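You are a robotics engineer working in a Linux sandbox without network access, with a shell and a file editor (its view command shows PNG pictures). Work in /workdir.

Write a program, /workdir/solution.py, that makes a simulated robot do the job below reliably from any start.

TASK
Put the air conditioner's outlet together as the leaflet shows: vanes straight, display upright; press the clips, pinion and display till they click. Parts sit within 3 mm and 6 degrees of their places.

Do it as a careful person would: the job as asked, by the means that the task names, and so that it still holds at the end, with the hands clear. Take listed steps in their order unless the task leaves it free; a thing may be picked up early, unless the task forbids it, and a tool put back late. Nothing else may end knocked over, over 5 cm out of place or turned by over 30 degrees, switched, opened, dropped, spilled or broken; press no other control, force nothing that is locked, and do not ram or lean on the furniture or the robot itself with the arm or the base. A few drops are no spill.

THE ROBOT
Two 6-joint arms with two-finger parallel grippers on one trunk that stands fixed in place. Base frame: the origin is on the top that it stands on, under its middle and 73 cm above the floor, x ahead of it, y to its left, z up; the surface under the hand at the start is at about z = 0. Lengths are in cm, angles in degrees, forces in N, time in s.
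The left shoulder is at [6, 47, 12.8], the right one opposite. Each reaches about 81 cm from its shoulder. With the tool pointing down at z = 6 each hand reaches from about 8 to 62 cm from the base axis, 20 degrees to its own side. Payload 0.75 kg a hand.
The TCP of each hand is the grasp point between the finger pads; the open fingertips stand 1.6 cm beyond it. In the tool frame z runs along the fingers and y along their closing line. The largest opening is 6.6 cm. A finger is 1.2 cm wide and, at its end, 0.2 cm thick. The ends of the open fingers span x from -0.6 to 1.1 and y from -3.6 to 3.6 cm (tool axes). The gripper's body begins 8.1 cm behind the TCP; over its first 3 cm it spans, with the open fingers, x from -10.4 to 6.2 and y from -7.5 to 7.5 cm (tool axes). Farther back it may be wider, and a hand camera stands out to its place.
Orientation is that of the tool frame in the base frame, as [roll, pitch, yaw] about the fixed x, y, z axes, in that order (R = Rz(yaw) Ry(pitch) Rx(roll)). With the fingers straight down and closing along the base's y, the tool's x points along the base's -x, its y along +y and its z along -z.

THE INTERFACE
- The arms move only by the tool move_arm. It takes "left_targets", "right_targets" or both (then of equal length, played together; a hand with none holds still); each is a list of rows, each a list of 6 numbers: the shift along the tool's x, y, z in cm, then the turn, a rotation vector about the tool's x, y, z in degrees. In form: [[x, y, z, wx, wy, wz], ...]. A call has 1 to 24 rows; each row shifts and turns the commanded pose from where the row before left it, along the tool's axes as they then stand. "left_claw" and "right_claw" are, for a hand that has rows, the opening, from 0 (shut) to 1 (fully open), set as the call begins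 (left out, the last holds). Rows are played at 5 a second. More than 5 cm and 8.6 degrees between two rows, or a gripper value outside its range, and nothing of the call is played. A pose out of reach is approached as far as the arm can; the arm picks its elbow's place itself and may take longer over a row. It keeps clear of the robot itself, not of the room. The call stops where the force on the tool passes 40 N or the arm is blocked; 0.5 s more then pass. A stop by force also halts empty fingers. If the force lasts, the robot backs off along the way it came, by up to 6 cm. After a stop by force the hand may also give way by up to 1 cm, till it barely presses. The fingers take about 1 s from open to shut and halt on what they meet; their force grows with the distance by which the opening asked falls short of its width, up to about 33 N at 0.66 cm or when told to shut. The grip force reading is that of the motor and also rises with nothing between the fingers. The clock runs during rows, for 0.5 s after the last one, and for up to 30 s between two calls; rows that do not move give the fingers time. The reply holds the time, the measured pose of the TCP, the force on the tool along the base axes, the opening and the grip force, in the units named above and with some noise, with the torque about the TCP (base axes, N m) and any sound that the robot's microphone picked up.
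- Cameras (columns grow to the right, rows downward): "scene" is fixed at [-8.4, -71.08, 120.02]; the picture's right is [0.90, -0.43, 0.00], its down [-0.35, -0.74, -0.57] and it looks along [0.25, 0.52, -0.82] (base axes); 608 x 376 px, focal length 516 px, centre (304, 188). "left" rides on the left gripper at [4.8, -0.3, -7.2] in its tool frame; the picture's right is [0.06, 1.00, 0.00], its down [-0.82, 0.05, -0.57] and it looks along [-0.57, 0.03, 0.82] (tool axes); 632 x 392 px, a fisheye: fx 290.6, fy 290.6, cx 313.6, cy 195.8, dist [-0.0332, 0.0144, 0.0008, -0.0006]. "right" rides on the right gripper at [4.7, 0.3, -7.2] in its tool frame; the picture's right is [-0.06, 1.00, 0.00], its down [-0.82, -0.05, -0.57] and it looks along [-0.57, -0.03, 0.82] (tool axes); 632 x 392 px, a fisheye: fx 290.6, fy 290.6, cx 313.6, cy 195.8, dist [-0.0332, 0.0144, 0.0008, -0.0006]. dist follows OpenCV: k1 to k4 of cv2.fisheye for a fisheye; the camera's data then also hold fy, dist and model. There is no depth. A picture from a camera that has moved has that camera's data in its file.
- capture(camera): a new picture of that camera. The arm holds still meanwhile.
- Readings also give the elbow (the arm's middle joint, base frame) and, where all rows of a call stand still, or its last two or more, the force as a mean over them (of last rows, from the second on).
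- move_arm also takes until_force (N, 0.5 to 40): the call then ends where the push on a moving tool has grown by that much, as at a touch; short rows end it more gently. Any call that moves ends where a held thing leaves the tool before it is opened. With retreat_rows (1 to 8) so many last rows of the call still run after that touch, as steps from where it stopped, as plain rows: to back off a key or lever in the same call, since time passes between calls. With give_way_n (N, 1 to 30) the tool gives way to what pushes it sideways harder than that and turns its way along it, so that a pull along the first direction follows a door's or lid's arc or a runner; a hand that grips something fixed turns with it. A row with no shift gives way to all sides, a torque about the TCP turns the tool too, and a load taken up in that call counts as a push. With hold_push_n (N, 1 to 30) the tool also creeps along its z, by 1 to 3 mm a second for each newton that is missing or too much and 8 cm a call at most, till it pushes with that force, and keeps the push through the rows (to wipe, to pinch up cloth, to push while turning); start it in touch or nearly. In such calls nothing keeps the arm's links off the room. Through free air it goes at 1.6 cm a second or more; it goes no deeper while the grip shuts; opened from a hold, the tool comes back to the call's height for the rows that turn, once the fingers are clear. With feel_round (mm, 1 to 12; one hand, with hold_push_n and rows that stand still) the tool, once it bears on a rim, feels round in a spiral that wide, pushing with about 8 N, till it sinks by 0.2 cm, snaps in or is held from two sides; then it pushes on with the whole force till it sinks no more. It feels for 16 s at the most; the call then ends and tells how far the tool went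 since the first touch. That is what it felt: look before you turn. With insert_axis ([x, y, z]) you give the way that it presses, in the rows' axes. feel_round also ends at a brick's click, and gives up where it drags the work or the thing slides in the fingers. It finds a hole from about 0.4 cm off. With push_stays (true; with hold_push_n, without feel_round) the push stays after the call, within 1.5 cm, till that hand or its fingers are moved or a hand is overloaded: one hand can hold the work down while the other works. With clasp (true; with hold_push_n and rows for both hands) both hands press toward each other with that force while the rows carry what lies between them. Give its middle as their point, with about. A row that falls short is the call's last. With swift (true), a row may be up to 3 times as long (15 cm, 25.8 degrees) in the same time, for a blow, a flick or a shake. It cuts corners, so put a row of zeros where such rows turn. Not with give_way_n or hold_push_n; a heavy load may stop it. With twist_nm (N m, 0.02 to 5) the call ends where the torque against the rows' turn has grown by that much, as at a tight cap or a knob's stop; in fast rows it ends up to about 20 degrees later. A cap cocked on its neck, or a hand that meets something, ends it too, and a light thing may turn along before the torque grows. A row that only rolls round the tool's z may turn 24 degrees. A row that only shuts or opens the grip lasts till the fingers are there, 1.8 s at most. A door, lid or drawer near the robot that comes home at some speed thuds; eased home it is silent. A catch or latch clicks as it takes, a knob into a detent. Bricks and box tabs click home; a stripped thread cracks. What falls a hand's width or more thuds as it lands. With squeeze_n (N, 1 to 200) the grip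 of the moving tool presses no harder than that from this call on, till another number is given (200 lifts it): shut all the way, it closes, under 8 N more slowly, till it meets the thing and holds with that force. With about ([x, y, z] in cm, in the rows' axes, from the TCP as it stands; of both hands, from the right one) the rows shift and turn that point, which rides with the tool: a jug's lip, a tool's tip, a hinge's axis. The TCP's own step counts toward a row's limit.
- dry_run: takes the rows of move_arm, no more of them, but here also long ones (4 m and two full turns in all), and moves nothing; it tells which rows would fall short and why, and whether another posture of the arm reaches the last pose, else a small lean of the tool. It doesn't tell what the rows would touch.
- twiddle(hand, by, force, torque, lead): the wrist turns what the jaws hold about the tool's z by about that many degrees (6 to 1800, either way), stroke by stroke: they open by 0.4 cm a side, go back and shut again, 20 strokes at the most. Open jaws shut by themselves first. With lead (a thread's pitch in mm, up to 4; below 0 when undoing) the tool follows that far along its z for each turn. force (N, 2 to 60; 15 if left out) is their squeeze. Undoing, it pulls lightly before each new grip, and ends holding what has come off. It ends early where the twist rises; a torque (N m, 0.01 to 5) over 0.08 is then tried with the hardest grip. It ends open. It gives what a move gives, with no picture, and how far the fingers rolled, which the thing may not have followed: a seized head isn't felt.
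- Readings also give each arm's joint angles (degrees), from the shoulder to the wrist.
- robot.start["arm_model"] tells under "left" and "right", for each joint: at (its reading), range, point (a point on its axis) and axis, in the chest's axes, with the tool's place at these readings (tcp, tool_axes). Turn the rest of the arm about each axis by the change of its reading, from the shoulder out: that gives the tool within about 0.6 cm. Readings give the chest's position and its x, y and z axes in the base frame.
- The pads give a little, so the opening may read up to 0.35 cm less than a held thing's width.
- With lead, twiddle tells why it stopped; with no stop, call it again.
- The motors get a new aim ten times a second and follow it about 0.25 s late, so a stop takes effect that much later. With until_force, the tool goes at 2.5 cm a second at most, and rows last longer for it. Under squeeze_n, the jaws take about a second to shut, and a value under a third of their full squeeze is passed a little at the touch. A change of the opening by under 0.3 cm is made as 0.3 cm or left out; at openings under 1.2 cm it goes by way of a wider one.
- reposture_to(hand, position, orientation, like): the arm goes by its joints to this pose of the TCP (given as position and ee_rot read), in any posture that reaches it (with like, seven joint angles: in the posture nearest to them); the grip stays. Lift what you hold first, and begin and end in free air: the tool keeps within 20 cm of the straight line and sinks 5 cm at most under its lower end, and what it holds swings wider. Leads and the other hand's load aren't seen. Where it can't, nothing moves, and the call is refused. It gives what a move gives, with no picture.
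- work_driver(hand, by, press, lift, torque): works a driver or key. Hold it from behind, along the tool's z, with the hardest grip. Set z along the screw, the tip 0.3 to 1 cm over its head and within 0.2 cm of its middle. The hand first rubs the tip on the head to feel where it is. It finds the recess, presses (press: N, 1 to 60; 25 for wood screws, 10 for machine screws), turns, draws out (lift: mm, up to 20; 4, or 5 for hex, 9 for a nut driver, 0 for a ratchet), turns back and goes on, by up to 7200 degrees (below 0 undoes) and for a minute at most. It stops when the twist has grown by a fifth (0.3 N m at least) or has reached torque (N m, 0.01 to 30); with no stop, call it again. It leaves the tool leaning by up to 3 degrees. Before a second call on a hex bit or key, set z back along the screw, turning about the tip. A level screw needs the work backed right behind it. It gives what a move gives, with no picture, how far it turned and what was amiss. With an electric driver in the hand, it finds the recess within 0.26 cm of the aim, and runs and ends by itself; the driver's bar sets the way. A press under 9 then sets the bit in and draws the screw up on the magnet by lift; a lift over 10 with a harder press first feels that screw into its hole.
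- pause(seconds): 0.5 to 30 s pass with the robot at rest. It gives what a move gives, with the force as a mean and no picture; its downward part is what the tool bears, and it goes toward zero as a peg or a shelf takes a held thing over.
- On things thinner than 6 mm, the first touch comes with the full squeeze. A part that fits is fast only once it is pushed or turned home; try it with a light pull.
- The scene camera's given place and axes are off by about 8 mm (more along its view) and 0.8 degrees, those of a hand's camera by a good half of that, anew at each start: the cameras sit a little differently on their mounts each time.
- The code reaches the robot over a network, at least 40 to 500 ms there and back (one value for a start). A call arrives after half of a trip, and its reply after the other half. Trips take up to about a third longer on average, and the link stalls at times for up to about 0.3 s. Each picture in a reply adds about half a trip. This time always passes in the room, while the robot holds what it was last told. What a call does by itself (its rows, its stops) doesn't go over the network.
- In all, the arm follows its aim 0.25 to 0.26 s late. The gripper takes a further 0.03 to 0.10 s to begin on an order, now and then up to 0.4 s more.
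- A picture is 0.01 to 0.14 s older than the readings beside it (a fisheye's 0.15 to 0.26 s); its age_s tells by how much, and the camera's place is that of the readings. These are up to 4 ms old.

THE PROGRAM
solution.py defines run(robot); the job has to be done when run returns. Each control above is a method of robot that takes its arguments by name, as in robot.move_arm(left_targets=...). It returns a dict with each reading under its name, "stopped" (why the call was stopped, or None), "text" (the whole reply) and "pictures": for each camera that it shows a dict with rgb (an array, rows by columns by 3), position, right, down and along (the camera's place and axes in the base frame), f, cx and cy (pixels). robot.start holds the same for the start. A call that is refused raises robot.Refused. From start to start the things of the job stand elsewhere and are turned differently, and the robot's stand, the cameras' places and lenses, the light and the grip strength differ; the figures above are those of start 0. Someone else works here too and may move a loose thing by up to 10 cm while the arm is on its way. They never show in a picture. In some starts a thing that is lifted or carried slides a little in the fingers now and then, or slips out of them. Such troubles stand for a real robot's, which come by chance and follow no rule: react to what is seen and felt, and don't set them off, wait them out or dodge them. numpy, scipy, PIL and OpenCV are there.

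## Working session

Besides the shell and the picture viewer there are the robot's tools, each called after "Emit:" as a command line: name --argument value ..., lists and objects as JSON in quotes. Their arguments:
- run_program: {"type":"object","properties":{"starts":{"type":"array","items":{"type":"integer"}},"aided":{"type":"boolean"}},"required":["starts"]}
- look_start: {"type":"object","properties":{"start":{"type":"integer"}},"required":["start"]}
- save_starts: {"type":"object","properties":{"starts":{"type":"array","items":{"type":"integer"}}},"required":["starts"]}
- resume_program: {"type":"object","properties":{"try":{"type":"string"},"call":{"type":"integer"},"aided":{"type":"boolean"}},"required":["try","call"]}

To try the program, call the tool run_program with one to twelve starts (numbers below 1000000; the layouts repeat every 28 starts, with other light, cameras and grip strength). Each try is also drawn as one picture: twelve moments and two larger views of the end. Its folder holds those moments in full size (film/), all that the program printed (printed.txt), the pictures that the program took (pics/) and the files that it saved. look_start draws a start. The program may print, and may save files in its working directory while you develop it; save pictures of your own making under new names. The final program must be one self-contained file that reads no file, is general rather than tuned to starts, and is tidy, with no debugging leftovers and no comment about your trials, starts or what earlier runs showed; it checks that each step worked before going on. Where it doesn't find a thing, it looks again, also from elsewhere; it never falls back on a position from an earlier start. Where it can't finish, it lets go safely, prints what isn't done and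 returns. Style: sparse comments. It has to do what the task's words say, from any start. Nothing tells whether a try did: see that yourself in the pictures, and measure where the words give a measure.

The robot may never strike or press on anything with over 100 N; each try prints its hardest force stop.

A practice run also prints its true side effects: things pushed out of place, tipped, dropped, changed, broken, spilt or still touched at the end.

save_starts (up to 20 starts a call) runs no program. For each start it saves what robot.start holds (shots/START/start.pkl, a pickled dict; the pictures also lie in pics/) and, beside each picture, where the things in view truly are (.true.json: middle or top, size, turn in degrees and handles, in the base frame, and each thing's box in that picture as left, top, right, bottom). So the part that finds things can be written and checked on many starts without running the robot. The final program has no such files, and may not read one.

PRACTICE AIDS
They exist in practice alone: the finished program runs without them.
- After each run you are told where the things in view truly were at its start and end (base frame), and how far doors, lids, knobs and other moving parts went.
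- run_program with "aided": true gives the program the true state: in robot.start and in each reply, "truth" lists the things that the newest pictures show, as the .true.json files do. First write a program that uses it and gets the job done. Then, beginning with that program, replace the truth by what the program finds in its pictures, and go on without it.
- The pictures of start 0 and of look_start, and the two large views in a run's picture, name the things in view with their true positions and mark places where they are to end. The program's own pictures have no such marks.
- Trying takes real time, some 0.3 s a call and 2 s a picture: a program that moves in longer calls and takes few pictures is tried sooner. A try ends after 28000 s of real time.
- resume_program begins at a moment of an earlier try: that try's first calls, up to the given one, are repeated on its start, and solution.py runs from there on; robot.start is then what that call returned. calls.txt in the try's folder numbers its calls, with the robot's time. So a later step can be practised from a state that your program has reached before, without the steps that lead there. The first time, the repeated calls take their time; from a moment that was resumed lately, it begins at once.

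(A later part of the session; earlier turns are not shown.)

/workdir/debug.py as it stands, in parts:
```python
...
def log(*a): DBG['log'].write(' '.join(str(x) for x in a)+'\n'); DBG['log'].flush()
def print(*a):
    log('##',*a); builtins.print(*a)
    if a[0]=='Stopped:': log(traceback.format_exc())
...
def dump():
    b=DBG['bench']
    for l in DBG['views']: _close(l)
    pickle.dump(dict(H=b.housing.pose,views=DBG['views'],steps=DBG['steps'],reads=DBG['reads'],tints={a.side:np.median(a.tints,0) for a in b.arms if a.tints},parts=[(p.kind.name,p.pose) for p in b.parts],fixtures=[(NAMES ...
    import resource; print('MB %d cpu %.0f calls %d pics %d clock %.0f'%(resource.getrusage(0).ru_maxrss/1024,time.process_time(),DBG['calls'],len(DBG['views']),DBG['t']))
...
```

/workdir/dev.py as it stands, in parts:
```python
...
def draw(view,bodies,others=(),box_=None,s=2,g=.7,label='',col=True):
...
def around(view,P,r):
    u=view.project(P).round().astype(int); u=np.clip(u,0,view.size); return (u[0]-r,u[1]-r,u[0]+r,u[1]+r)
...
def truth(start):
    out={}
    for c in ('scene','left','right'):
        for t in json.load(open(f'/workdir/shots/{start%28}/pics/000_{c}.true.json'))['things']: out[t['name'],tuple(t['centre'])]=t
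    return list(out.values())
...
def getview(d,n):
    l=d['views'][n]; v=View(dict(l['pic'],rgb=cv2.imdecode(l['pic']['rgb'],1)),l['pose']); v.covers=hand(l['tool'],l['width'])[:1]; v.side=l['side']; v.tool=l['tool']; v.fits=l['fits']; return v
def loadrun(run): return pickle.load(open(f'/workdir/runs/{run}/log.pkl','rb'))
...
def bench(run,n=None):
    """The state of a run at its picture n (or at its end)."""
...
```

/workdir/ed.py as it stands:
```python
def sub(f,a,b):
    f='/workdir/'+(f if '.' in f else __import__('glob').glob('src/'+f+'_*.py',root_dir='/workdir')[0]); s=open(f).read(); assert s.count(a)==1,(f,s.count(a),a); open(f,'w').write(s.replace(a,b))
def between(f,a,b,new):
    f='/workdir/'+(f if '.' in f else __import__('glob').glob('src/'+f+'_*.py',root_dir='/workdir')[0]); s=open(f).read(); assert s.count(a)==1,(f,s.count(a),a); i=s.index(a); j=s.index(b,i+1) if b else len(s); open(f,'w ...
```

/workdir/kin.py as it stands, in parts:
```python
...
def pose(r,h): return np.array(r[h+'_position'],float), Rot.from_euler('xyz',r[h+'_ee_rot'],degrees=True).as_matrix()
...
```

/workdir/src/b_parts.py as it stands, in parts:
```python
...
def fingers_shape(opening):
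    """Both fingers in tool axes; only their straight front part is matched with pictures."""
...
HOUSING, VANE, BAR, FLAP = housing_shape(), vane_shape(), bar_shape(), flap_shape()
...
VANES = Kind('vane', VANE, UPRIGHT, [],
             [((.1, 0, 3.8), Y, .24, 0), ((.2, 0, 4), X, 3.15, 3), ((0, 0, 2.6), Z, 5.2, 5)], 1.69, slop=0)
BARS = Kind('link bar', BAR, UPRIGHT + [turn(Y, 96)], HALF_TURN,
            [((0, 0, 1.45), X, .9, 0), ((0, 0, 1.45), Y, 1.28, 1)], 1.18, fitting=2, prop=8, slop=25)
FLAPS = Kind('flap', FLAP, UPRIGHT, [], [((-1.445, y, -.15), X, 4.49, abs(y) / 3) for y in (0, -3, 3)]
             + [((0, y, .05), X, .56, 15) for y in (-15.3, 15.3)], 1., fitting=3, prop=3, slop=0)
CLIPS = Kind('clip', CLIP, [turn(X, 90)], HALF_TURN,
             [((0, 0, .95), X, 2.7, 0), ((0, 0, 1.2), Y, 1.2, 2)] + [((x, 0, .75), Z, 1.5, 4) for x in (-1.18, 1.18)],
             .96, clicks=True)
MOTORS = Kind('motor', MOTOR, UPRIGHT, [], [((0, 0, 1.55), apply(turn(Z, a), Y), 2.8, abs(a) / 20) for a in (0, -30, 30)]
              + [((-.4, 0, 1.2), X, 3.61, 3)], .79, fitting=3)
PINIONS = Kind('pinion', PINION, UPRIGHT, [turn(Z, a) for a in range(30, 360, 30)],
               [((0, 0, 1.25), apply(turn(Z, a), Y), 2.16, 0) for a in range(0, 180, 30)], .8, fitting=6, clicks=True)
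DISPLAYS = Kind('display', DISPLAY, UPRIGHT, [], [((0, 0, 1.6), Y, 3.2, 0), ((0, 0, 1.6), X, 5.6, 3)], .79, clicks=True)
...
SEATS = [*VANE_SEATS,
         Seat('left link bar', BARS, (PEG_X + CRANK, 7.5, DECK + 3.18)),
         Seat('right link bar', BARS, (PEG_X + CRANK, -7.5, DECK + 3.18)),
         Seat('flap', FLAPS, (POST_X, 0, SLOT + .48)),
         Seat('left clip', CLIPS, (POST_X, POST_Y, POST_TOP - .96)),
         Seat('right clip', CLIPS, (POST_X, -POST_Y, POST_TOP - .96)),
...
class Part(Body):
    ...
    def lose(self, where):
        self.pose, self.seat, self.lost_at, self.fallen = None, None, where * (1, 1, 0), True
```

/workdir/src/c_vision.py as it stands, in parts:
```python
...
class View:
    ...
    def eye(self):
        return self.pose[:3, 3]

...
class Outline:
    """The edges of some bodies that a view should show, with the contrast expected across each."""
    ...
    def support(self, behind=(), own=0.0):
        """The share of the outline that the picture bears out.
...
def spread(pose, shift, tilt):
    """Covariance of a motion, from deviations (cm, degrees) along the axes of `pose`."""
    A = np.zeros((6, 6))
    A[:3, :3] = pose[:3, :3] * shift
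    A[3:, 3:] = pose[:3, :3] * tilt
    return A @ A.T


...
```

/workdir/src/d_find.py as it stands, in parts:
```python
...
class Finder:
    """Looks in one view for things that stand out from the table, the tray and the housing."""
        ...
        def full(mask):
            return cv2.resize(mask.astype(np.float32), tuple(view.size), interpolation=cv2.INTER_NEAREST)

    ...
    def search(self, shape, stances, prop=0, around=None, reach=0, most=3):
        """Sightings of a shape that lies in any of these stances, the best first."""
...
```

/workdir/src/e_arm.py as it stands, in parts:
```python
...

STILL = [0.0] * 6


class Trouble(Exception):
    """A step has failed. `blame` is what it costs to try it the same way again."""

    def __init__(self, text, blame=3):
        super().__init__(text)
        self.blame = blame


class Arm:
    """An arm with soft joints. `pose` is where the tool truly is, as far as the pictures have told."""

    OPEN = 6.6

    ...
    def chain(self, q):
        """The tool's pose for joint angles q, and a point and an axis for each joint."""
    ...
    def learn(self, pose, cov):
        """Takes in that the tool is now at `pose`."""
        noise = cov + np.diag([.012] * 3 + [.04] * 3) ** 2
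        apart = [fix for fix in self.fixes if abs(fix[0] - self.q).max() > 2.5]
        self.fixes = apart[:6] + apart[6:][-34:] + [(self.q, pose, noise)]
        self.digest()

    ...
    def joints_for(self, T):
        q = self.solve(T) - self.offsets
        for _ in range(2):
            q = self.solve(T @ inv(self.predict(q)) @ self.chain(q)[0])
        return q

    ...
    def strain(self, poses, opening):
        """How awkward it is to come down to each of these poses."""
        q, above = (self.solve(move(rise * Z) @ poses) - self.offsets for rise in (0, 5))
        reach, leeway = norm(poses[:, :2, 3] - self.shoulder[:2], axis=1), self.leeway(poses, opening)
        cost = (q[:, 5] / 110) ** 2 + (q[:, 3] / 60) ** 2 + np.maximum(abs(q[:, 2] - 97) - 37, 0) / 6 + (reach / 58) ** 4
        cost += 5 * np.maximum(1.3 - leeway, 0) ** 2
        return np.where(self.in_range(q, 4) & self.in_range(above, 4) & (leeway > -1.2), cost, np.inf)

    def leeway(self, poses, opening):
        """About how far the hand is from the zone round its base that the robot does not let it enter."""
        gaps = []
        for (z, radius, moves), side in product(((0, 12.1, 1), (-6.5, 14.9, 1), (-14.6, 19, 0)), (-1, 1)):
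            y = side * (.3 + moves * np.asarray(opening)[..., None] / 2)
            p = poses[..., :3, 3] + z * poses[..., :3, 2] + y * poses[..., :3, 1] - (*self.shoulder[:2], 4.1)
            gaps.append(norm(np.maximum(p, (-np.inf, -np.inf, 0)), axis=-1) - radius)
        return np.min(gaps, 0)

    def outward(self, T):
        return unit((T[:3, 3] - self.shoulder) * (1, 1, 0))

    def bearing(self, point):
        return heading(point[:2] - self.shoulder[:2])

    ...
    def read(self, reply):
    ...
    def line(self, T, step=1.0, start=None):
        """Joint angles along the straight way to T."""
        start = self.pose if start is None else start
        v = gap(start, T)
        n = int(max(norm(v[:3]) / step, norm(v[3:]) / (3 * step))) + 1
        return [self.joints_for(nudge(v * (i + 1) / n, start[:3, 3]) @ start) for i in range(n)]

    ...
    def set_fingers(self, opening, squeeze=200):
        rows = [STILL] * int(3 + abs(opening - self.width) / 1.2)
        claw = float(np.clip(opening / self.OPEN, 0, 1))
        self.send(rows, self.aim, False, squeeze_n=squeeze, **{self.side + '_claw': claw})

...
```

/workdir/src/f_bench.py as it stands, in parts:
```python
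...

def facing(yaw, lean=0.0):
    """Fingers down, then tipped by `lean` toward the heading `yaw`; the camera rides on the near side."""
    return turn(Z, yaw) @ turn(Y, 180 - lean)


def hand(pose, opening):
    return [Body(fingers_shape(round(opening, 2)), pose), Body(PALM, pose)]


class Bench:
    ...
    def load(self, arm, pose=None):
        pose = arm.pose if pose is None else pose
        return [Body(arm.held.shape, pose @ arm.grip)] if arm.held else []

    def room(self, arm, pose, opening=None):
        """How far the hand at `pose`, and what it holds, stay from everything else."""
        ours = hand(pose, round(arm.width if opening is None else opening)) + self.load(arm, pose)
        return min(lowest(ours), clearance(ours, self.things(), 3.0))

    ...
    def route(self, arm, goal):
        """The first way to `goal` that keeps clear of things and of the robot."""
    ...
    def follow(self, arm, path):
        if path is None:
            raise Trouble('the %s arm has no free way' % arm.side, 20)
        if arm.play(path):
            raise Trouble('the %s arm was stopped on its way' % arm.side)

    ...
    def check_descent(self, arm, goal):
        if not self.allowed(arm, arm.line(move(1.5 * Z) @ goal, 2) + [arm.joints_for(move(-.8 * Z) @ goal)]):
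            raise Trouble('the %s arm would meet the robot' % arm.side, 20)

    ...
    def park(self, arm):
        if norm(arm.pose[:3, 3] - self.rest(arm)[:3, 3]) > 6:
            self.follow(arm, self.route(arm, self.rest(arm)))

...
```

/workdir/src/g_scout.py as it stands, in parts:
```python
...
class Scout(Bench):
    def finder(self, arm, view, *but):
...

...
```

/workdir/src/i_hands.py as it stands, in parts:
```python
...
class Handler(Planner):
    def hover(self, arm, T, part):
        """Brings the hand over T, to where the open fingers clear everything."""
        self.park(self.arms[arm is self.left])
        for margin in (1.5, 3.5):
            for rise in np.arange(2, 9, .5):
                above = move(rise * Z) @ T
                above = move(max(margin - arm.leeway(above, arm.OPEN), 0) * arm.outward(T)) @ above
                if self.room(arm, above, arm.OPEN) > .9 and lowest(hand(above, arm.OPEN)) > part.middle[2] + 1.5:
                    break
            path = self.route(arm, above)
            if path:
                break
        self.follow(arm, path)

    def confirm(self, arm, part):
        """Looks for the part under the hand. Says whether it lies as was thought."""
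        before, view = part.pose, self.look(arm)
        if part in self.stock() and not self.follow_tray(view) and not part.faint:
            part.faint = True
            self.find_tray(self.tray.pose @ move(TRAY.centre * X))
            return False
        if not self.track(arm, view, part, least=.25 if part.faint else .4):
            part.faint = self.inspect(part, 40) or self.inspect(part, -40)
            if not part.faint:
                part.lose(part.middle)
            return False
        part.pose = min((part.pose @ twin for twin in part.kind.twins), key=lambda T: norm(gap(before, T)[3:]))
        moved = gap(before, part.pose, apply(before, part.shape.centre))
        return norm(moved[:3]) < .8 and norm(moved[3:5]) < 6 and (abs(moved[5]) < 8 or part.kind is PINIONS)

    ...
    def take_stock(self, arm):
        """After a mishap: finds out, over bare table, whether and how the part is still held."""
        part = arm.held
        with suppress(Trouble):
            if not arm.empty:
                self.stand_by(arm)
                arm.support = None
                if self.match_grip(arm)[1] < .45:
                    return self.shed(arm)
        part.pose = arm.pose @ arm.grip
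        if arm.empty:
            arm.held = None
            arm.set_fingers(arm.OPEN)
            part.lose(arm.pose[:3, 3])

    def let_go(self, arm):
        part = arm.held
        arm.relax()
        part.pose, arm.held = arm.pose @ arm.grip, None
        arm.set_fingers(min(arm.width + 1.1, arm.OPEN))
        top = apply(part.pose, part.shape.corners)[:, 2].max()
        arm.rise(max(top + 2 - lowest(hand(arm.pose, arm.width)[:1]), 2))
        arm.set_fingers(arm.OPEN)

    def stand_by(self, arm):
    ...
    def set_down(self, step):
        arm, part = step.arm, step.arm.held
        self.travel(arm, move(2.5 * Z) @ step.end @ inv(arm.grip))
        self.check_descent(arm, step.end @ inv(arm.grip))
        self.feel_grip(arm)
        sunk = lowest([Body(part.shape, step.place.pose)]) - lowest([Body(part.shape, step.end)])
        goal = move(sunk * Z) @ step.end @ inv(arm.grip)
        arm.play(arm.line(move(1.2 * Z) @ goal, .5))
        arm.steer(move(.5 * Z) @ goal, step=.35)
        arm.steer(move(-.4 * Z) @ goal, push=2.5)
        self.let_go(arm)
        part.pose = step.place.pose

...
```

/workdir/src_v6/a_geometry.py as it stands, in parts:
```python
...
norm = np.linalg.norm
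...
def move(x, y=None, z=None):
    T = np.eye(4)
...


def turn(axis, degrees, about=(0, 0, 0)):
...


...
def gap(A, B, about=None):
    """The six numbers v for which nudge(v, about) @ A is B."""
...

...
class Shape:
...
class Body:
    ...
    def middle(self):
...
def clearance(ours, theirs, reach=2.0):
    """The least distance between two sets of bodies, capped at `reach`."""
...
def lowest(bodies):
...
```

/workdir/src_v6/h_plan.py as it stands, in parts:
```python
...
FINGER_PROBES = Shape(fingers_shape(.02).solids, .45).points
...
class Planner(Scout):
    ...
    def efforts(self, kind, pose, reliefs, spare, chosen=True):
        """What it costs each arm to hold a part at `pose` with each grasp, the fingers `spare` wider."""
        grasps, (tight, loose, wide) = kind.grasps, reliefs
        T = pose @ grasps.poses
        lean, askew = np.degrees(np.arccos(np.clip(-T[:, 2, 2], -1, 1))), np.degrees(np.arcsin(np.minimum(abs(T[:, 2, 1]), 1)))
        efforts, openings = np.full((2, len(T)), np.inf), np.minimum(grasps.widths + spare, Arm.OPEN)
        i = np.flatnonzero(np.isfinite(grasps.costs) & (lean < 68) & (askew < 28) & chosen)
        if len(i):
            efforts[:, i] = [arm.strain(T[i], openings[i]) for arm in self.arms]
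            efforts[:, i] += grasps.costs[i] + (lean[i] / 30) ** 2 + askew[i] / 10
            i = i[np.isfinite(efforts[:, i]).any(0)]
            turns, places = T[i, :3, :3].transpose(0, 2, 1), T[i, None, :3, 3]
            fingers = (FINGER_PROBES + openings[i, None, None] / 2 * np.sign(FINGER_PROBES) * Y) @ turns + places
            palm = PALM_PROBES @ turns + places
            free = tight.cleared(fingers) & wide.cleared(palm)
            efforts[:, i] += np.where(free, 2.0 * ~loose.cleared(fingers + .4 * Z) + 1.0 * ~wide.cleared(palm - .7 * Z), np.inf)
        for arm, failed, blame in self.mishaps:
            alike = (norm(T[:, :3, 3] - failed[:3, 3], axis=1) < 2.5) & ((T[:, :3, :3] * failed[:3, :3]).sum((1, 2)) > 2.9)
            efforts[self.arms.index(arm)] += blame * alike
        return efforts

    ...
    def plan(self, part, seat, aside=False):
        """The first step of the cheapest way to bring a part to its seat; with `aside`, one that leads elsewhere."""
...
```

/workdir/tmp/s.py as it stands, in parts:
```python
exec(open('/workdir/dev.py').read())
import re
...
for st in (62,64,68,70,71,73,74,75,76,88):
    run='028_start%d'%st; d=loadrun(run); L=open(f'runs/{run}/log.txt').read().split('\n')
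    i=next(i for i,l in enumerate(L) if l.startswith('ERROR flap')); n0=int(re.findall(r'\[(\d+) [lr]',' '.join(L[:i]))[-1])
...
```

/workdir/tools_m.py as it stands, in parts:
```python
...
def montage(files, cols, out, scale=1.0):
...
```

View /workdir/tmp/m.png

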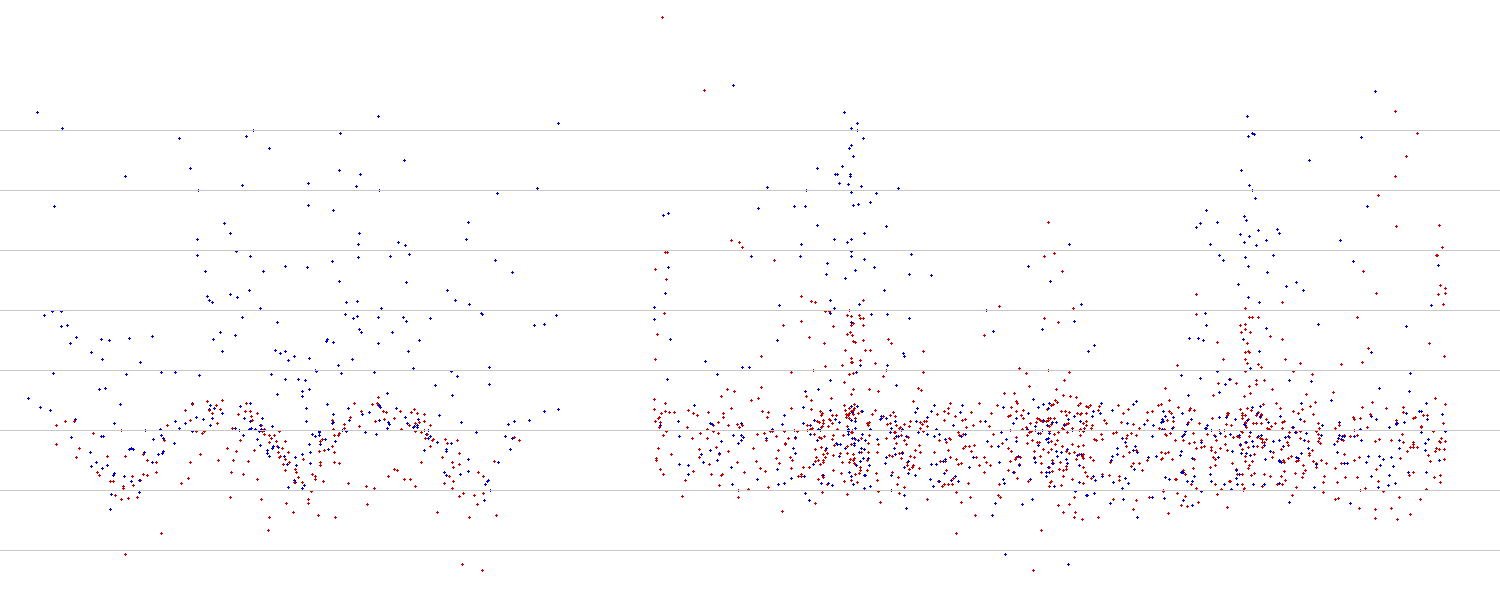

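```bash
cd /workdir && export OMP_NUM_THREADS=1 OPENBLAS_NUM_THREADS=1 && cat > tmp/a.py <<'E'
exec(open('dev.py').read())
from scipy.optimize import least_squares
BW,W,J,side=pickle.load(open('tmp/bound.pkl','rb'))
def seg(a,b,n): return np.linspace(a,b,n)
def model(p):
    cx,cy,R,H,c2x,c2y,R2,m, py,pz,pr,px, cxx,cz,cr, bx,bz,br=p
    F0=F00
    pts=[Fp]
    rad=[np.zeros(Fp.shape[1])]
    P=np.array([(sx*px,sy*py,pz) for sx in(-1,1) for sy in (-1,-.5,0,.5,1)]+[(cxx,0,cz),(bx,0,bz)])
    pts.append(np.broadcast_to(P,(len(W),*P.shape))); rad.append(np.r_[[pr]*10,cr,br])
    Pw=np.concatenate(pts,1)@BW[:,:3,:3].transpose(0,2,1)+BW[:,None,:3,3]; rad=np.concatenate(rad)
    out=[]
    for x,y,r in ((cx,cy,R),(c2x,c2y,R2)):
        a=np.hypot(Pw[...,0]-x,abs(Pw[...,1])-y)-r; b=Pw[...,2]-H
        out.append(np.where((a>0)&(b>0),np.hypot(a,b),np.maximum(a,b))-rad-m)
    d=np.min(out,0); return d.min(1),d.argmin(1),Pw
F00=Shape(fingers_shape(.02).solids,1.2).points
Fp=F00[None]+W[:,None,None]/2*np.sign(F00)*Y
p0=[4,3.3,4.5,8,-2,4.5,4.5,1.5, 6.5,-9.5,1.5,1, 5,-9,1.5,-9,-11,2]
r=least_squares(lambda p:np.r_[model(p)[0],.02*(p-p0)],p0,loss='soft_l1',f_scale=.15,diff_step=1e-3,max_nfev=40)
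print(r.x); L,k,Pw=model(r.x); print(L.std(),np.percentile(L,[1,5,16,50,84,95,99]))
n=Fp.shape[1]
for name,sel in (('finger',k<n),('palm',(k>=n)&(k<n+10)),('cam',k==n+10),('back',k==n+11)): print(name,sel.sum(),L[sel].std() if sel.any() else 0,np.percentile(L[sel],[5,16,50,84,95]) if sel.any() else 0)
nw=Pw[np.arange(len(k)),k]; be=np.degrees(np.arctan2(nw[:,1],nw[:,0])); tz=np.einsum('nji,nj->ni',BW[:,:3,:3],nw-BW[:,:3,3])
im=np.full((600,1800,3),255,np.uint8)
for b,l,z,t,kk in zip(be,L,nw[:,2],tz,k):
    c=(0,0,200) if kk<n else (200,0,0); y=int(350-100*l)
    cv2.circle(im,(int(300+2.3*b),y),1,c,-1); cv2.circle(im,(int(650+35*z),y),1,c,-1); cv2.circle(im,(int(1700+35*t[2]),y),1,c,-1)
for k in range(-2,4): cv2.line(im,(0,350-100*k),(1800,350-100*k),(200,200,200))
cv2.imwrite('tmp/m.png',im)
E
time python3 tmp/a.py
```

```text
[  3.42   2.45   5.74   8.03  -2.06   4.09   5.58   1.32   6.94  -8.43   0.85   0.95   5.82  -8.37   0.44  -9.43 -11.37   2.56]
0.3921647035998976 [-1.08 -0.51 -0.23  0.    0.23  0.47  1.51]
finger 1137 0.3869174389548976 [-0.52 -0.23  0.01  0.22  0.41]
palm 274 0.2797025314428462 [-0.4  -0.24 -0.01  0.29  0.59]
cam 26 0.15752940509142419 [-0.24 -0.18 -0.02  0.17  0.27]
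back 75 0.7293710218779537 [-1.13 -0.4   0.    0.51  1.73]
real	0m5.750s
user	0m4.715s
sys	0m1.031s
```

View /workdir/tmp/m.png

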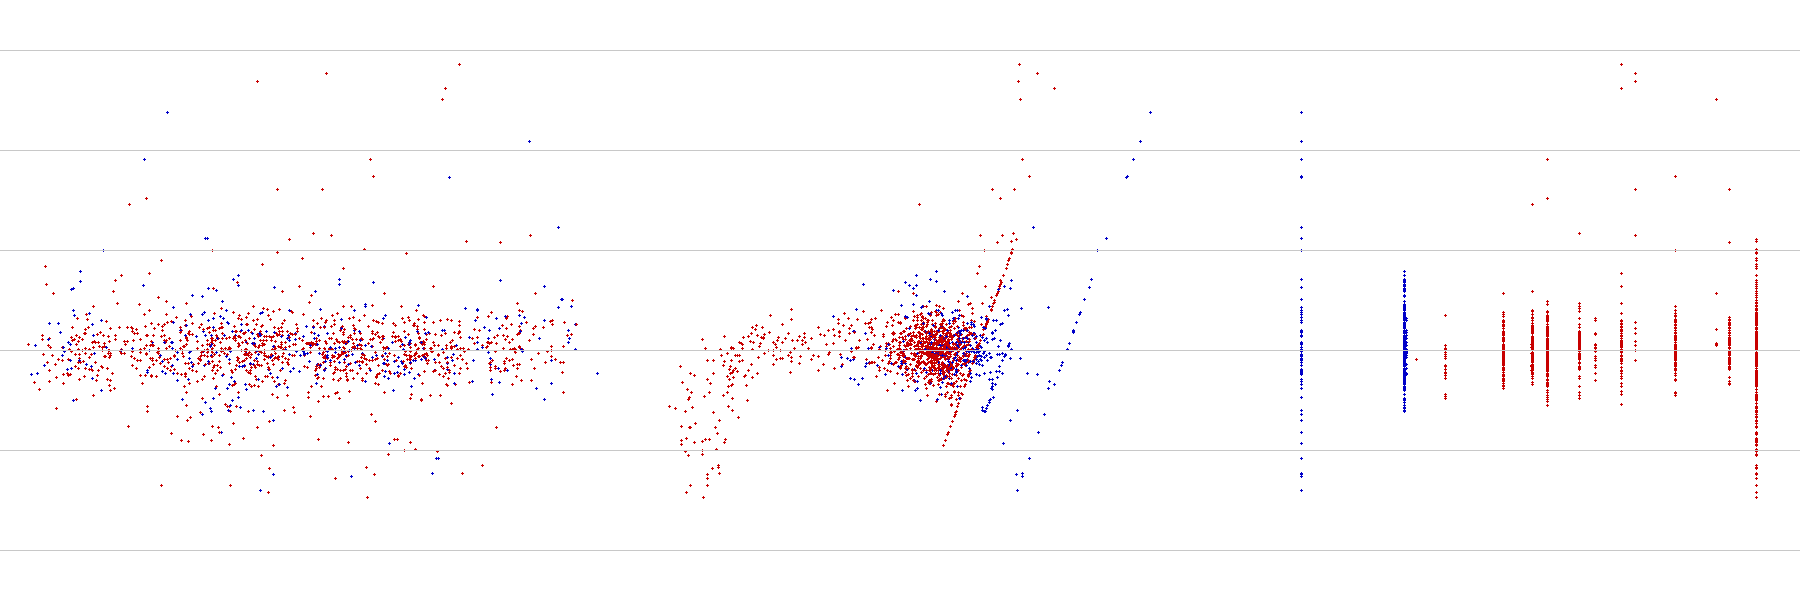

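```bash
cd /workdir && cp -r src src_v7 && export OMP_NUM_THREADS=1 OPENBLAS_NUM_THREADS=1 && cat > tmp/a.py <<'E'
exec(open('dev.py').read())
from scipy.optimize import least_squares
BW,W,J,side=pickle.load(open('tmp/bound.pkl','rb'))
for sp in (.8,1.5,2.5):
  F00=Shape(fingers_shape(.02).solids,sp).points; F00=F00[abs(F00[:,1])>.1]
  Fp=F00[None]+W[:,None,None]/2*np.sign(F00)*Y
  def model(p):
    cx,cy,c2x,c2y,R,H,m, px,py,pz,bx,by,bz,cxx,cz=p
    P=np.array([(sx*px,sy*py,pz) for sx in(-1,1) for sy in (-1,1)]+[(bx,s*by,bz) for s in (-1,1)]+[(cxx,0,cz)])
    Pw=np.concatenate([Fp,np.broadcast_to(P,(len(W),*P.shape))],1)@BW[:,:3,:3].transpose(0,2,1)+BW[:,None,:3,3]
    a=np.min([np.hypot(Pw[...,0]-x,abs(Pw[...,1])-y) for x,y in ((cx,cy),(c2x,c2y))],0)-R; b=Pw[...,2]-H
    return (np.where((a>0)&(b>0),np.hypot(a,b),np.maximum(a,b))-m).min(1)
  p0=np.array([3.4,2.45,-2,4,5.7,8,1.3, 1.5,7.5,-8.1,-10.4,1,-9,6.2,-8.1])
  r=least_squares(lambda p:np.r_[model(p),.02*(p-p0)],p0,loss='soft_l1',f_scale=.15,diff_step=1e-3,max_nfev=40)
  L=model(r.x); print(len(F00),r.x,L.std(),np.percentile(L,[1,5,16,50,84,95,99]))
E
time python3 tmp/a.py
```

```text
202 [  3.46   2.49  -2.04   3.95   5.41   7.93   1.61   1.37   7.78  -8.   -11.27   2.42  -9.57   6.36  -8.26] 0.3881916744029825 [-0.95 -0.49 -0.24 -0.    0.26  0.57  1.51]
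102 [  3.4    2.45  -2.06   3.89   5.53   8.02   1.6    1.32   7.73  -8.06 -11.23   2.36  -9.64   6.29  -8.33] 0.38903205696408266 [-0.99 -0.51 -0.25 -0.01  0.28  0.58  1.42]
66 [  3.46   2.47  -2.1    3.95   5.36   7.91   1.8    1.3    7.66  -8.08 -11.17   2.28  -9.73   6.21  -8.36] 0.40305520673729733 [-1.02 -0.55 -0.27  0.    0.3   0.57  1.4 ]
real	0m13.317s
user	0m11.591s
sys	0m1.665s
```

```bash
cd /workdir && export OMP_NUM_THREADS=1 OPENBLAS_NUM_THREADS=1 && python3 - <<'E'
from ed import *
sub('e',"STILL = [0.0] * 6\n","""STILL = [0.0] * 6
BASE_POSTS = np.array([(3.45, 2.5), (3.45, -2.5), (-2.1, 3.95), (-2.1, -3.95)])
FINGER_MARKS = Shape(fingers_shape(.02).solids, 2.5).points
PALM_MARKS = np.array([*product((-1.3, 1.3), (-7.7, 7.7), [-8.1]), (-11.2, -2.3, -9.7), (-11.2, 2.3, -9.7), (6.2, 0, -8.4)])


def facing(yaw, lean=0.0):
    \"\"\"Fingers down, then tipped by `lean` toward the heading `yaw`; the camera rides on the near side.\"\"\"
    return turn(Z, yaw) @ turn(Y, 180 - lean)


def opened(points, opening):
    \"\"\"Points of the shut fingers, for one opening or for each of many.\"\"\"
    return points + np.asarray(opening)[..., None, None] / 2 * np.sign(points) * Y
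""")
between('f',"def facing(","def hand(","")
between('e',"    def leeway(","    def outward(",'''    def leeway(self, poses, opening):
        """How far the hand is from the zone round its base that the robot, going by its readings, keeps it out of."""
        spots = np.reshape(poses, (-1, 4, 4))[:, :3, 3]
        spot = spots[norm(spots - self.shoulder, axis=1).argmin()]
        if norm((spot - self.shoulder)[:2]) > 30:
            return np.full(np.shape(poses)[:-2], 9.0)
        upright = move(spot) @ facing(self.bearing(spot))
        origin = self.shoulder * (1, 1, 0) - gap(upright, self.chain(self.joints_for(upright))[0], spot + 4 * Z)[:3]
        turns, places = np.swapaxes(poses[..., :3, :3], -1, -2), poses[..., None, :3, 3] - origin
        x, y, z = np.moveaxis(np.concatenate([opened(FINGER_MARKS, opening) @ turns, PALM_MARKS @ turns], -2) + places, -1, 0)
        beside, over = np.min([np.hypot(x - u, y - v) for u, v in BASE_POSTS], 0) - 5.35, z - 7.9
        return np.where(np.minimum(beside, over) > 0, np.hypot(beside, over), np.maximum(beside, over)).min(-1) - 1.8

''')
sub('e',"(leeway > -1.2)","(leeway > -.4)")
sub('h',"(FINGER_PROBES + openings[i, None, None] / 2 * np.sign(FINGER_PROBES) * Y) @ turns","opened(FINGER_PROBES, openings[i]) @ turns")
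between('i',"    def hover(","    def confirm(",'''    def room_to_open(self, arm, pose):
        return min(self.room(arm, pose, opening) for opening in {round(w) for w in np.linspace(arm.width, arm.OPEN, 4)})

    def hover(self, arm, T, part):
        """Brings the hand over T, to where the fingers can open without touching anything."""
        self.park(self.arms[arm is self.left])
        for margin in (1, 2.5):
            for rise in np.arange(2, 9, .5):
                above = move(rise * Z) @ T
                for _ in range(3):
                    above = move(max(margin - arm.leeway(above, arm.OPEN), 0) * arm.outward(T)) @ above
                if lowest(hand(above, arm.OPEN)) > part.middle[2] + 1.5 and self.room_to_open(arm, above) > .9:
                    break
            path = self.route(arm, above)
            if path:
                break
        self.follow(arm, path)

    def open_above(self, arm, least=0.0):
        """Rises by `least`, or as far as it takes to open the fingers without touching anything, and opens them."""
        for rise in least + np.arange(0, 8, .5):
            if self.room_to_open(arm, move(rise * Z) @ arm.pose) > .6:
                break
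        if rise:
            arm.rise(rise)
        arm.set_fingers(arm.OPEN)

''')
sub('i',"""            arm.held = None
            arm.set_fingers(arm.OPEN)
            part.lose(arm.pose[:3, 3])
""","""            arm.held = None
            part.lose(arm.pose[:3, 3])
            self.open_above(arm)
""")
sub('i',"""        arm.rise(max(top + 2 - lowest(hand(arm.pose, arm.width)[:1]), 2))
        arm.set_fingers(arm.OPEN)
""","""        self.open_above(arm, max(top + 2 - lowest(hand(arm.pose, arm.width)[:1]), 2))
""")
E
cat > tmp/a.py <<'E'
exec(open('dev.py').read())
b,d=bench('030_start79',101)
arm=b.left
for r,l in ((r,l) for l in d['views'][:112] if l['side']=='left' for r in [[r for r in d['reads'] if r[6]<=l['call'] and r[0]=='left'][-1]]):
    if l['n']>6 and (l['n']<14 or l['n']>98): arm.q=r[1]; arm.learn(l['tool'],spread(np.eye(4),.05,.2))
for n in range(101,113):
    l=d['views'][n]; print(n,'%.2f'%arm.leeway(l['tool'],l['width']),end='; ')
print()
part=[p for p in b.parts if p.kind is VANES and norm(p.middle-(19.7,37.7,3.6))<1][0]
for i in range(4):
    t=time.time(); s=b.plan(part,SEATS[5]); T=part.pose@s.grasp
    print(T[:3,3],T[:3,2],T[:3,1],s.final,s.end[:3,3],'leeway',arm.leeway(T,1.24),arm.leeway(move(-.8*Z)@T,1.24),time.time()-t); b.mishaps.append((arm,T,20))
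E
python3 tmp/a.py
```

```text
101 1.54; 102 0.25; 103 0.64; 104 0.52; 105 13.61; 106 2.30; 107 1.84; 108 0.29; 109 3.16; 110 0.70; 111 0.55; 112 2.13; 
[18.97 37.51  5.79] [-0. -0. -1.] [-0.3   0.96 -0.  ] True [28.83 -3.61  0.8 ] leeway 0.9257577544780016 0.5221387905429811 0.21405982971191406
[18.48 37.35  5.81] [-0.09 -0.03 -1.  ] [ 0.3  -0.96  0.  ] True [28.83 -3.61  0.8 ] leeway 0.9472432502101016 0.46588468247269677 4.9965596199035645
[19.32 37.61  5.61] [-0.33 -0.1  -0.94] [-0.3   0.96 -0.  ] False [32.27 42.45  0.88] leeway 2.1395693673738725 1.799665496507567 4.022113084793091
[19.59 37.7   5.32] [-0.62 -0.19 -0.76] [-0.3   0.96 -0.  ] False [32.27 42.45  0.88] leeway 2.8321244308744573 2.851569361475108 4.53969669342041
```

```bash
cd /workdir && export OMP_NUM_THREADS=1 OPENBLAS_NUM_THREADS=1 && python3 - <<'E'
from ed import *
sub('f',"move(-.8 * Z) @ goal","move(-.4 * Z) @ goal")
E
grep -v "  cmd\|steer\|fingers [0-9]\|> rise" runs/030_start82/log.txt | sed -n '15,75p' | cut -c1-170; python3 -c "
exec(open('dev.py').read())
for t in truth(26): print(t['name'],t['centre'],{k:v for k,v in t.items() if k in('turn','size')})"
```

```text
[24 r c79 H 0.77 d[ 0.08 -0.58 -0.28]]
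[25 r c82 H 0.74 d[-0.02 -0.3   0.02]]
[26 r c85]
[27 r c88]
[28 r c91]
[29 r c94 H 0.85 d[0.18 1.17 0.67]]
[30 r c97]
[31 r c100 H 0.74 d[0.28 0.43 0.15]]
[32 l c104 H 0.86 d[ 0.54 -0.23  0.44]]
[33 r c108]
[34 r c111 H 0.86 d[1.31 0.14 0.79]]
[35 r c114 H 0.83 d[ 0.05 -0.16  0.16]]
[36 l c118 H 0.79 d[-0.47 -0.84  0.5 ]]
[37 l c121]
[38 r c125 H 0.80 d[-0.04 -0.01 -0.13]]
[39 r c128]
[40 l c132 H 0.73 d[-0.58  1.18 -0.1 ]]
[41 l c135 H 0.76 d[-0.43  0.22 -0.28]]
[42 r c139]
[43 r c143 H 0.87 d[0.57 0.24 0.57]]
[44 r c146 H 0.88 d[-0.21 -0.06 -0.17]]
[45 r c149 H 0.89 d[0.41 0.03 0.02]]
[46 l c153 H 0.81 d[ 0.03 -1.03  0.39]]
[47 l c156 H 0.83 d[-0.21 -0.29 -0.1 ]]
[48 r c160 H 0.76 d[ 1.07 -0.36  0.01]]
[49 r c165]
[50 r c169 H 0.82 d[0.03 0.34 0.21]]
[51 l c173 H 0.73 d[-0.09  0.05 -0.22]]
[52 r c177 H 0.87 d[0.25 0.25 0.45]]
[53 r c180 H 0.88 d[-0.05  0.04  0.16]]
[54 l c184 H 0.67 d[0.05 0.26 0.03]]
   > find_tray
[55 l c187 H 0.81 d[-0.19  0.1  -0.14]]
   > inspect
[56 r c191 H 0.85 d[-0.4   0.3   0.05]]
     check DISPLAY 0.69 sup 0.85 shown 1.00 [-0.01  0.05  0.04 -0.31  0.39  0.14] [ 21.85 -46.51   1.14]
   > inspect
[57 r c194 H 0.90 d[ 0.26 -0.06 -0.13]]
     check BAR 0.73 sup 0.84 shown 0.71 [ 0.04 -0.05 -0.09  0.02 -3.28  0.08] [21.7  -1.17  2.08]
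PLAN left link bar t473 c194 left from [21.7 -1.2  2.1] lean (-35, 3) w 1.28 -> [12.4 18.5  0. ] lean (50, 0) slop 5 up 0 
[58 l c198 H 0.68 d[-0.44 -0.15 -0.4 ]]
     check BAR 0.38 sup 0.53 shown 0.45 [-0.01 -0.21 -0.11  0.39 -1.14  0.9 ] [21.68 -1.38  1.98]
     check BAR 0.26 sup 0.30 shown 0.79 [ 0.04  0.02  0.34  0.19 -2.31  0.22] [33.27 -1.76  1.76]
     check BAR 0.04 sup 0.34 shown 0.09 [-0.06 -0.1  -0.08 -0.28  0.27  1.51] [33.22 -1.86  1.68]
     check BAR 0.12 sup 0.16 shown 0.52 [ 0.22 -0.04  0.56 -0.49  1.46  4.38] [30.44 -3.06  4.6 ]
     check BAR 0.20 sup 0.22 shown 0.66 [-0.03 -0.15  0.35  0.21  0.29 -0.05] [31.57 -4.21  2.68]
     check BAR 0.15 sup 0.16 shown 0.68 [-0.05 -0.06 -0.04 -0.06 -0.14  0.9 ] [32.02 -7.44  2.01]
     check BAR 0.19 sup 0.22 shown 0.63 [ 0.24  0.29  0.16 -0.32 -0.03  0.76] [32.25 -4.89  1.7 ]
     check BAR 0.14 sup 0.19 shown 0.54 [ 0.03 -0.37  0.86  0.05 -0.21 -1.03] [30.56 -6.8   3.25]
   > inspect
[59 r c202 H 0.80 d[-0.03 -0.01  0.07]]
     check BAR 0.36 sup 0.55 shown 0.42 [-0.1   0.15 -0.25  0.24  2.35  0.45] [21.61 -1.02  1.83]
     check BAR 0.27 sup 0.37 shown 0.74 [-0.53 -0.05  0.08  0.02 -3.33  0.56] [21.02 -1.77  2.99]
     check BAR 0.29 sup 0.40 shown 0.67 [ 0.07 -0.13 -0.2   0.41  0.74  4.94] [21.08 -1.9   2.79]
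     check BAR 0.57 sup 0.65 shown 0.63 [-0.64 -0.02  0.32  0.1  -0.78 -0.05] [21.71 -3.94  2.14]
     check BAR 0.09 sup 0.09 shown 0.74 [-0.01  0.03 -0.12 -0.05  0.16 -0.19] [21.7  -3.91  2.02]
     check BAR 0.50 sup 0.54 shown 0.97 [ 0.01  0.06  0.09  0.1  -0.39 -0.89] [30.87  2.93  1.79]
     check BAR 0.15 sup 0.16 shown 0.84 [ 0.64  0.01  1.28  0.29  0.38 -1.27] [31.51  2.97  3.08]
     check BAR 0.31 sup 0.38 shown 0.88 [ 0.1  -0.01  0.17 -0.04  0.47  1.27] [32.21  1.82  1.72]
     check BAR 0.34 sup 0.37 shown 0.90 [-0.01  0.01  0.02  0.36 -1.6  -0.5 ] [32.21  1.84  1.74]
     check BAR 0.08 sup 0.11 shown 0.77 [ 0.13  0.12 -0.09  0.28 -0.23  0.47] [24.94 -2.68  2.02]
air vane [22.0, 38.2, 3.5] {'size': [1.3, 5.2, 5.5]}
air vane [19.9, 34.5, 3.5] {'size': [1.3, 5.2, 5.5]}
air vane [17.9, 30.8, 3.5] {'size': [1.3, 5.2, 5.5]}
air vane [15.9, 27.1, 3.5] {'size': [1.3, 5.2, 5.5]}
air vane [29.7, 34.0, 3.5] {'size': [1.3, 5.2, 5.5]}
air vane [27.7, 30.3, 3.5] {'size': [1.3, 5.2, 5.5]}
air vane [25.7, 26.6, 3.5] {'size': [1.3, 5.2, 5.5]}
air vane [23.7, 22.9, 3.5] {'size': [1.3, 5.2, 5.5]}
link bar [36.9, -37.9, 0.8] {'size': [12.4, 1.3, 2.4]}
link bar [47.6, -35.9, 1.2] {'size': [12.4, 1.3, 2.4]}
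louvre flap [40.1, -3.3, 1.6] {'size': [32.0, 4.5, 1.0]}
swing motor [26.6, -27.0, 1.5] {'size': [2.8, 3.6, 2.9]}
bearing clip [17.2, -28.7, 0.6] {'size': [1.2, 2.7, 1.5]}
bearing clip [45.0, -27.5, 0.6] {'size': [1.2, 2.7, 1.5]}
drive pinion [7.1, -30.3, 0.9] {'size': [2.2, 2.2, 1.7]}
display module [21.6, -46.8, 1.1] {'size': [3.2, 5.6, 2.2]}
```

```bash
cd /workdir && export OMP_NUM_THREADS=1 OPENBLAS_NUM_THREADS=1 && cat > tmp/sv.py <<'E'
exec(open('/workdir/dev.py').read())
import re
NAME={'link bar':'link bar','clip':'bearing clip','motor':'swing motor','pinion':'drive pinion','display':'display module','flap':'louvre flap'}
_check=Finder.check
def check(self,shape,pose,prop=0,shift=.25,seated=False):
    s=_check(self,shape,pose,prop,shift,seated); o=Outline(self.view,[Body(shape,s.pose)],self.known)
    s.old,s.new=o.support(),o.support(self.known,.5); s.sunk=clearance([Body(shape,s.pose)],self.known[:1]); return s
Finder.check=check
for run in sys.argv[1:]:
    st=int(run.split('start')[1]); L=open(f'runs/{run}/log.txt').read(); L=L[:L.index('find_tray')] if 'find_tray' in L else L[:L.index('PLAN')]
    last=int(re.findall(r'^\[(\d+) ',L,re.M)[-1]); b,d=bench(run,last+2)
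    for p in b.parts:
        if p.kind not in (VANES,FLAPS): p.pose=None
    out=[]; tr=truth(st)
    for n in range(26,last+1):
        v=getview(d,n); f=b.finder(getattr(b,v.side),v)
        for kind in (BARS,CLIPS,DISPLAYS,MOTORS,PINIONS):
            for s in f.search(kind.shape,kind.usual,kind.prop):
                k=[i for i,t in enumerate(tr) if t['name']==NAME[kind.name] and norm(s.middle[:2]-t['centre'][:2])<2.2]
                out.append((run,n,kind.name,k[0] if k else -1,s.merit,s.old,s.new,s.sunk,s.pose))
    pickle.dump(out,open(f'tmp/sv_{run}.pkl','wb'))
E
time python3 tmp/sv.py 030_start82 030_start79 && cat > tmp/sv2.py <<'E'
import pickle,glob,numpy as np
for f in sorted(glob.glob('/workdir/tmp/sv_*.pkl')):
    o=pickle.load(open(f,'rb')); line=f[-15:-4]
    for kind in ('link bar','clip','display','motor','pinion'):
        line+=' | '+kind[:4]
        for k in sorted({x[3] for x in o if x[2]==kind},reverse=True):
            r=[x for x in o if x[2]==kind and x[3]==k]
            line+=' %s%02d/%02d'%('F' if k<0 else '',100*max(x[4] for x in r),100*max(x[4]*x[6]/max(x[5],1e-3) for x in r))
    print(line)
E
python3 tmp/sv2.py
```

```text
030_start79 | link 89/89 91/91 F76/63 | clip 87/87 64/64 | disp 55/55 F20/20 | moto 78/78 F41/31 | pini 90/90 F53/53
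030_start82 | link 85/85 69/69 F57/52 | clip 72/72 76/76 F24/24 | disp 66/66 F23/21 | moto 76/76 F41/36 | pini 88/88 F47/47
real	1m4.556s
user	1m4.264s
sys	0m0.431s
```

```bash
cd /workdir && export OMP_NUM_THREADS=1 OPENBLAS_NUM_THREADS=1 && cat > tmp/a.py <<'E'
exec(open('dev.py').read())
ims=[]
for run in ('030_start82','030_start79'):
    o=pickle.load(open(f'tmp/sv_{run}.pkl','rb')); d=loadrun(run)
    for x in sorted([x for x in o if x[3]<0 and x[2]=='link bar'],key=lambda x:-x[4])[:4]:
        v=getview(d,x[1]); b=Body(BAR,x[8]); print(x[1],'%.2f %.2f %.2f sunk %.2f'%x[4:8],b.middle,x[8][2,:3])
        ims.append(draw(v,[b],v.covers+[Body(HOUSING,d['H'])],around(v,b.middle,90),s=2.5,label='%d %.2f'%(x[1],x[4])))
montage(ims,4,'tmp/m.png')
E
python3 tmp/a.py
```

```text
48 0.58 0.58 0.23 sunk 0.01 [ 31.71 -14.27   2.65] [-0.89 -0.25 -0.37]
43 0.54 0.58 0.22 sunk -0.19 [32.54 -0.58  3.25] [ 0.01 -0.02  1.  ]
46 0.54 0.56 0.44 sunk -0.19 [31.87 -5.78  2.05] [-0.89 -0.04 -0.45]
39 0.52 0.70 0.70 sunk 2.00 [ 44.75 -35.42   1.36] [-0.98 -0.08 -0.2 ]
51 0.77 0.80 0.25 sunk 0.75 [30.41 -5.04  4.14] [-0.88 -0.28 -0.39]
54 0.75 0.79 0.22 sunk 0.28 [31.33 -9.46  3.84] [-0.91 -0.27 -0.33]
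29 0.63 0.76 0.76 sunk 2.00 [  9.29 -33.87   2.53] [0.04 0.17 0.98]
33 0.63 0.70 0.70 sunk 2.00 [ 19.33 -56.68   2.95] [-0.9   0.06 -0.44]
```

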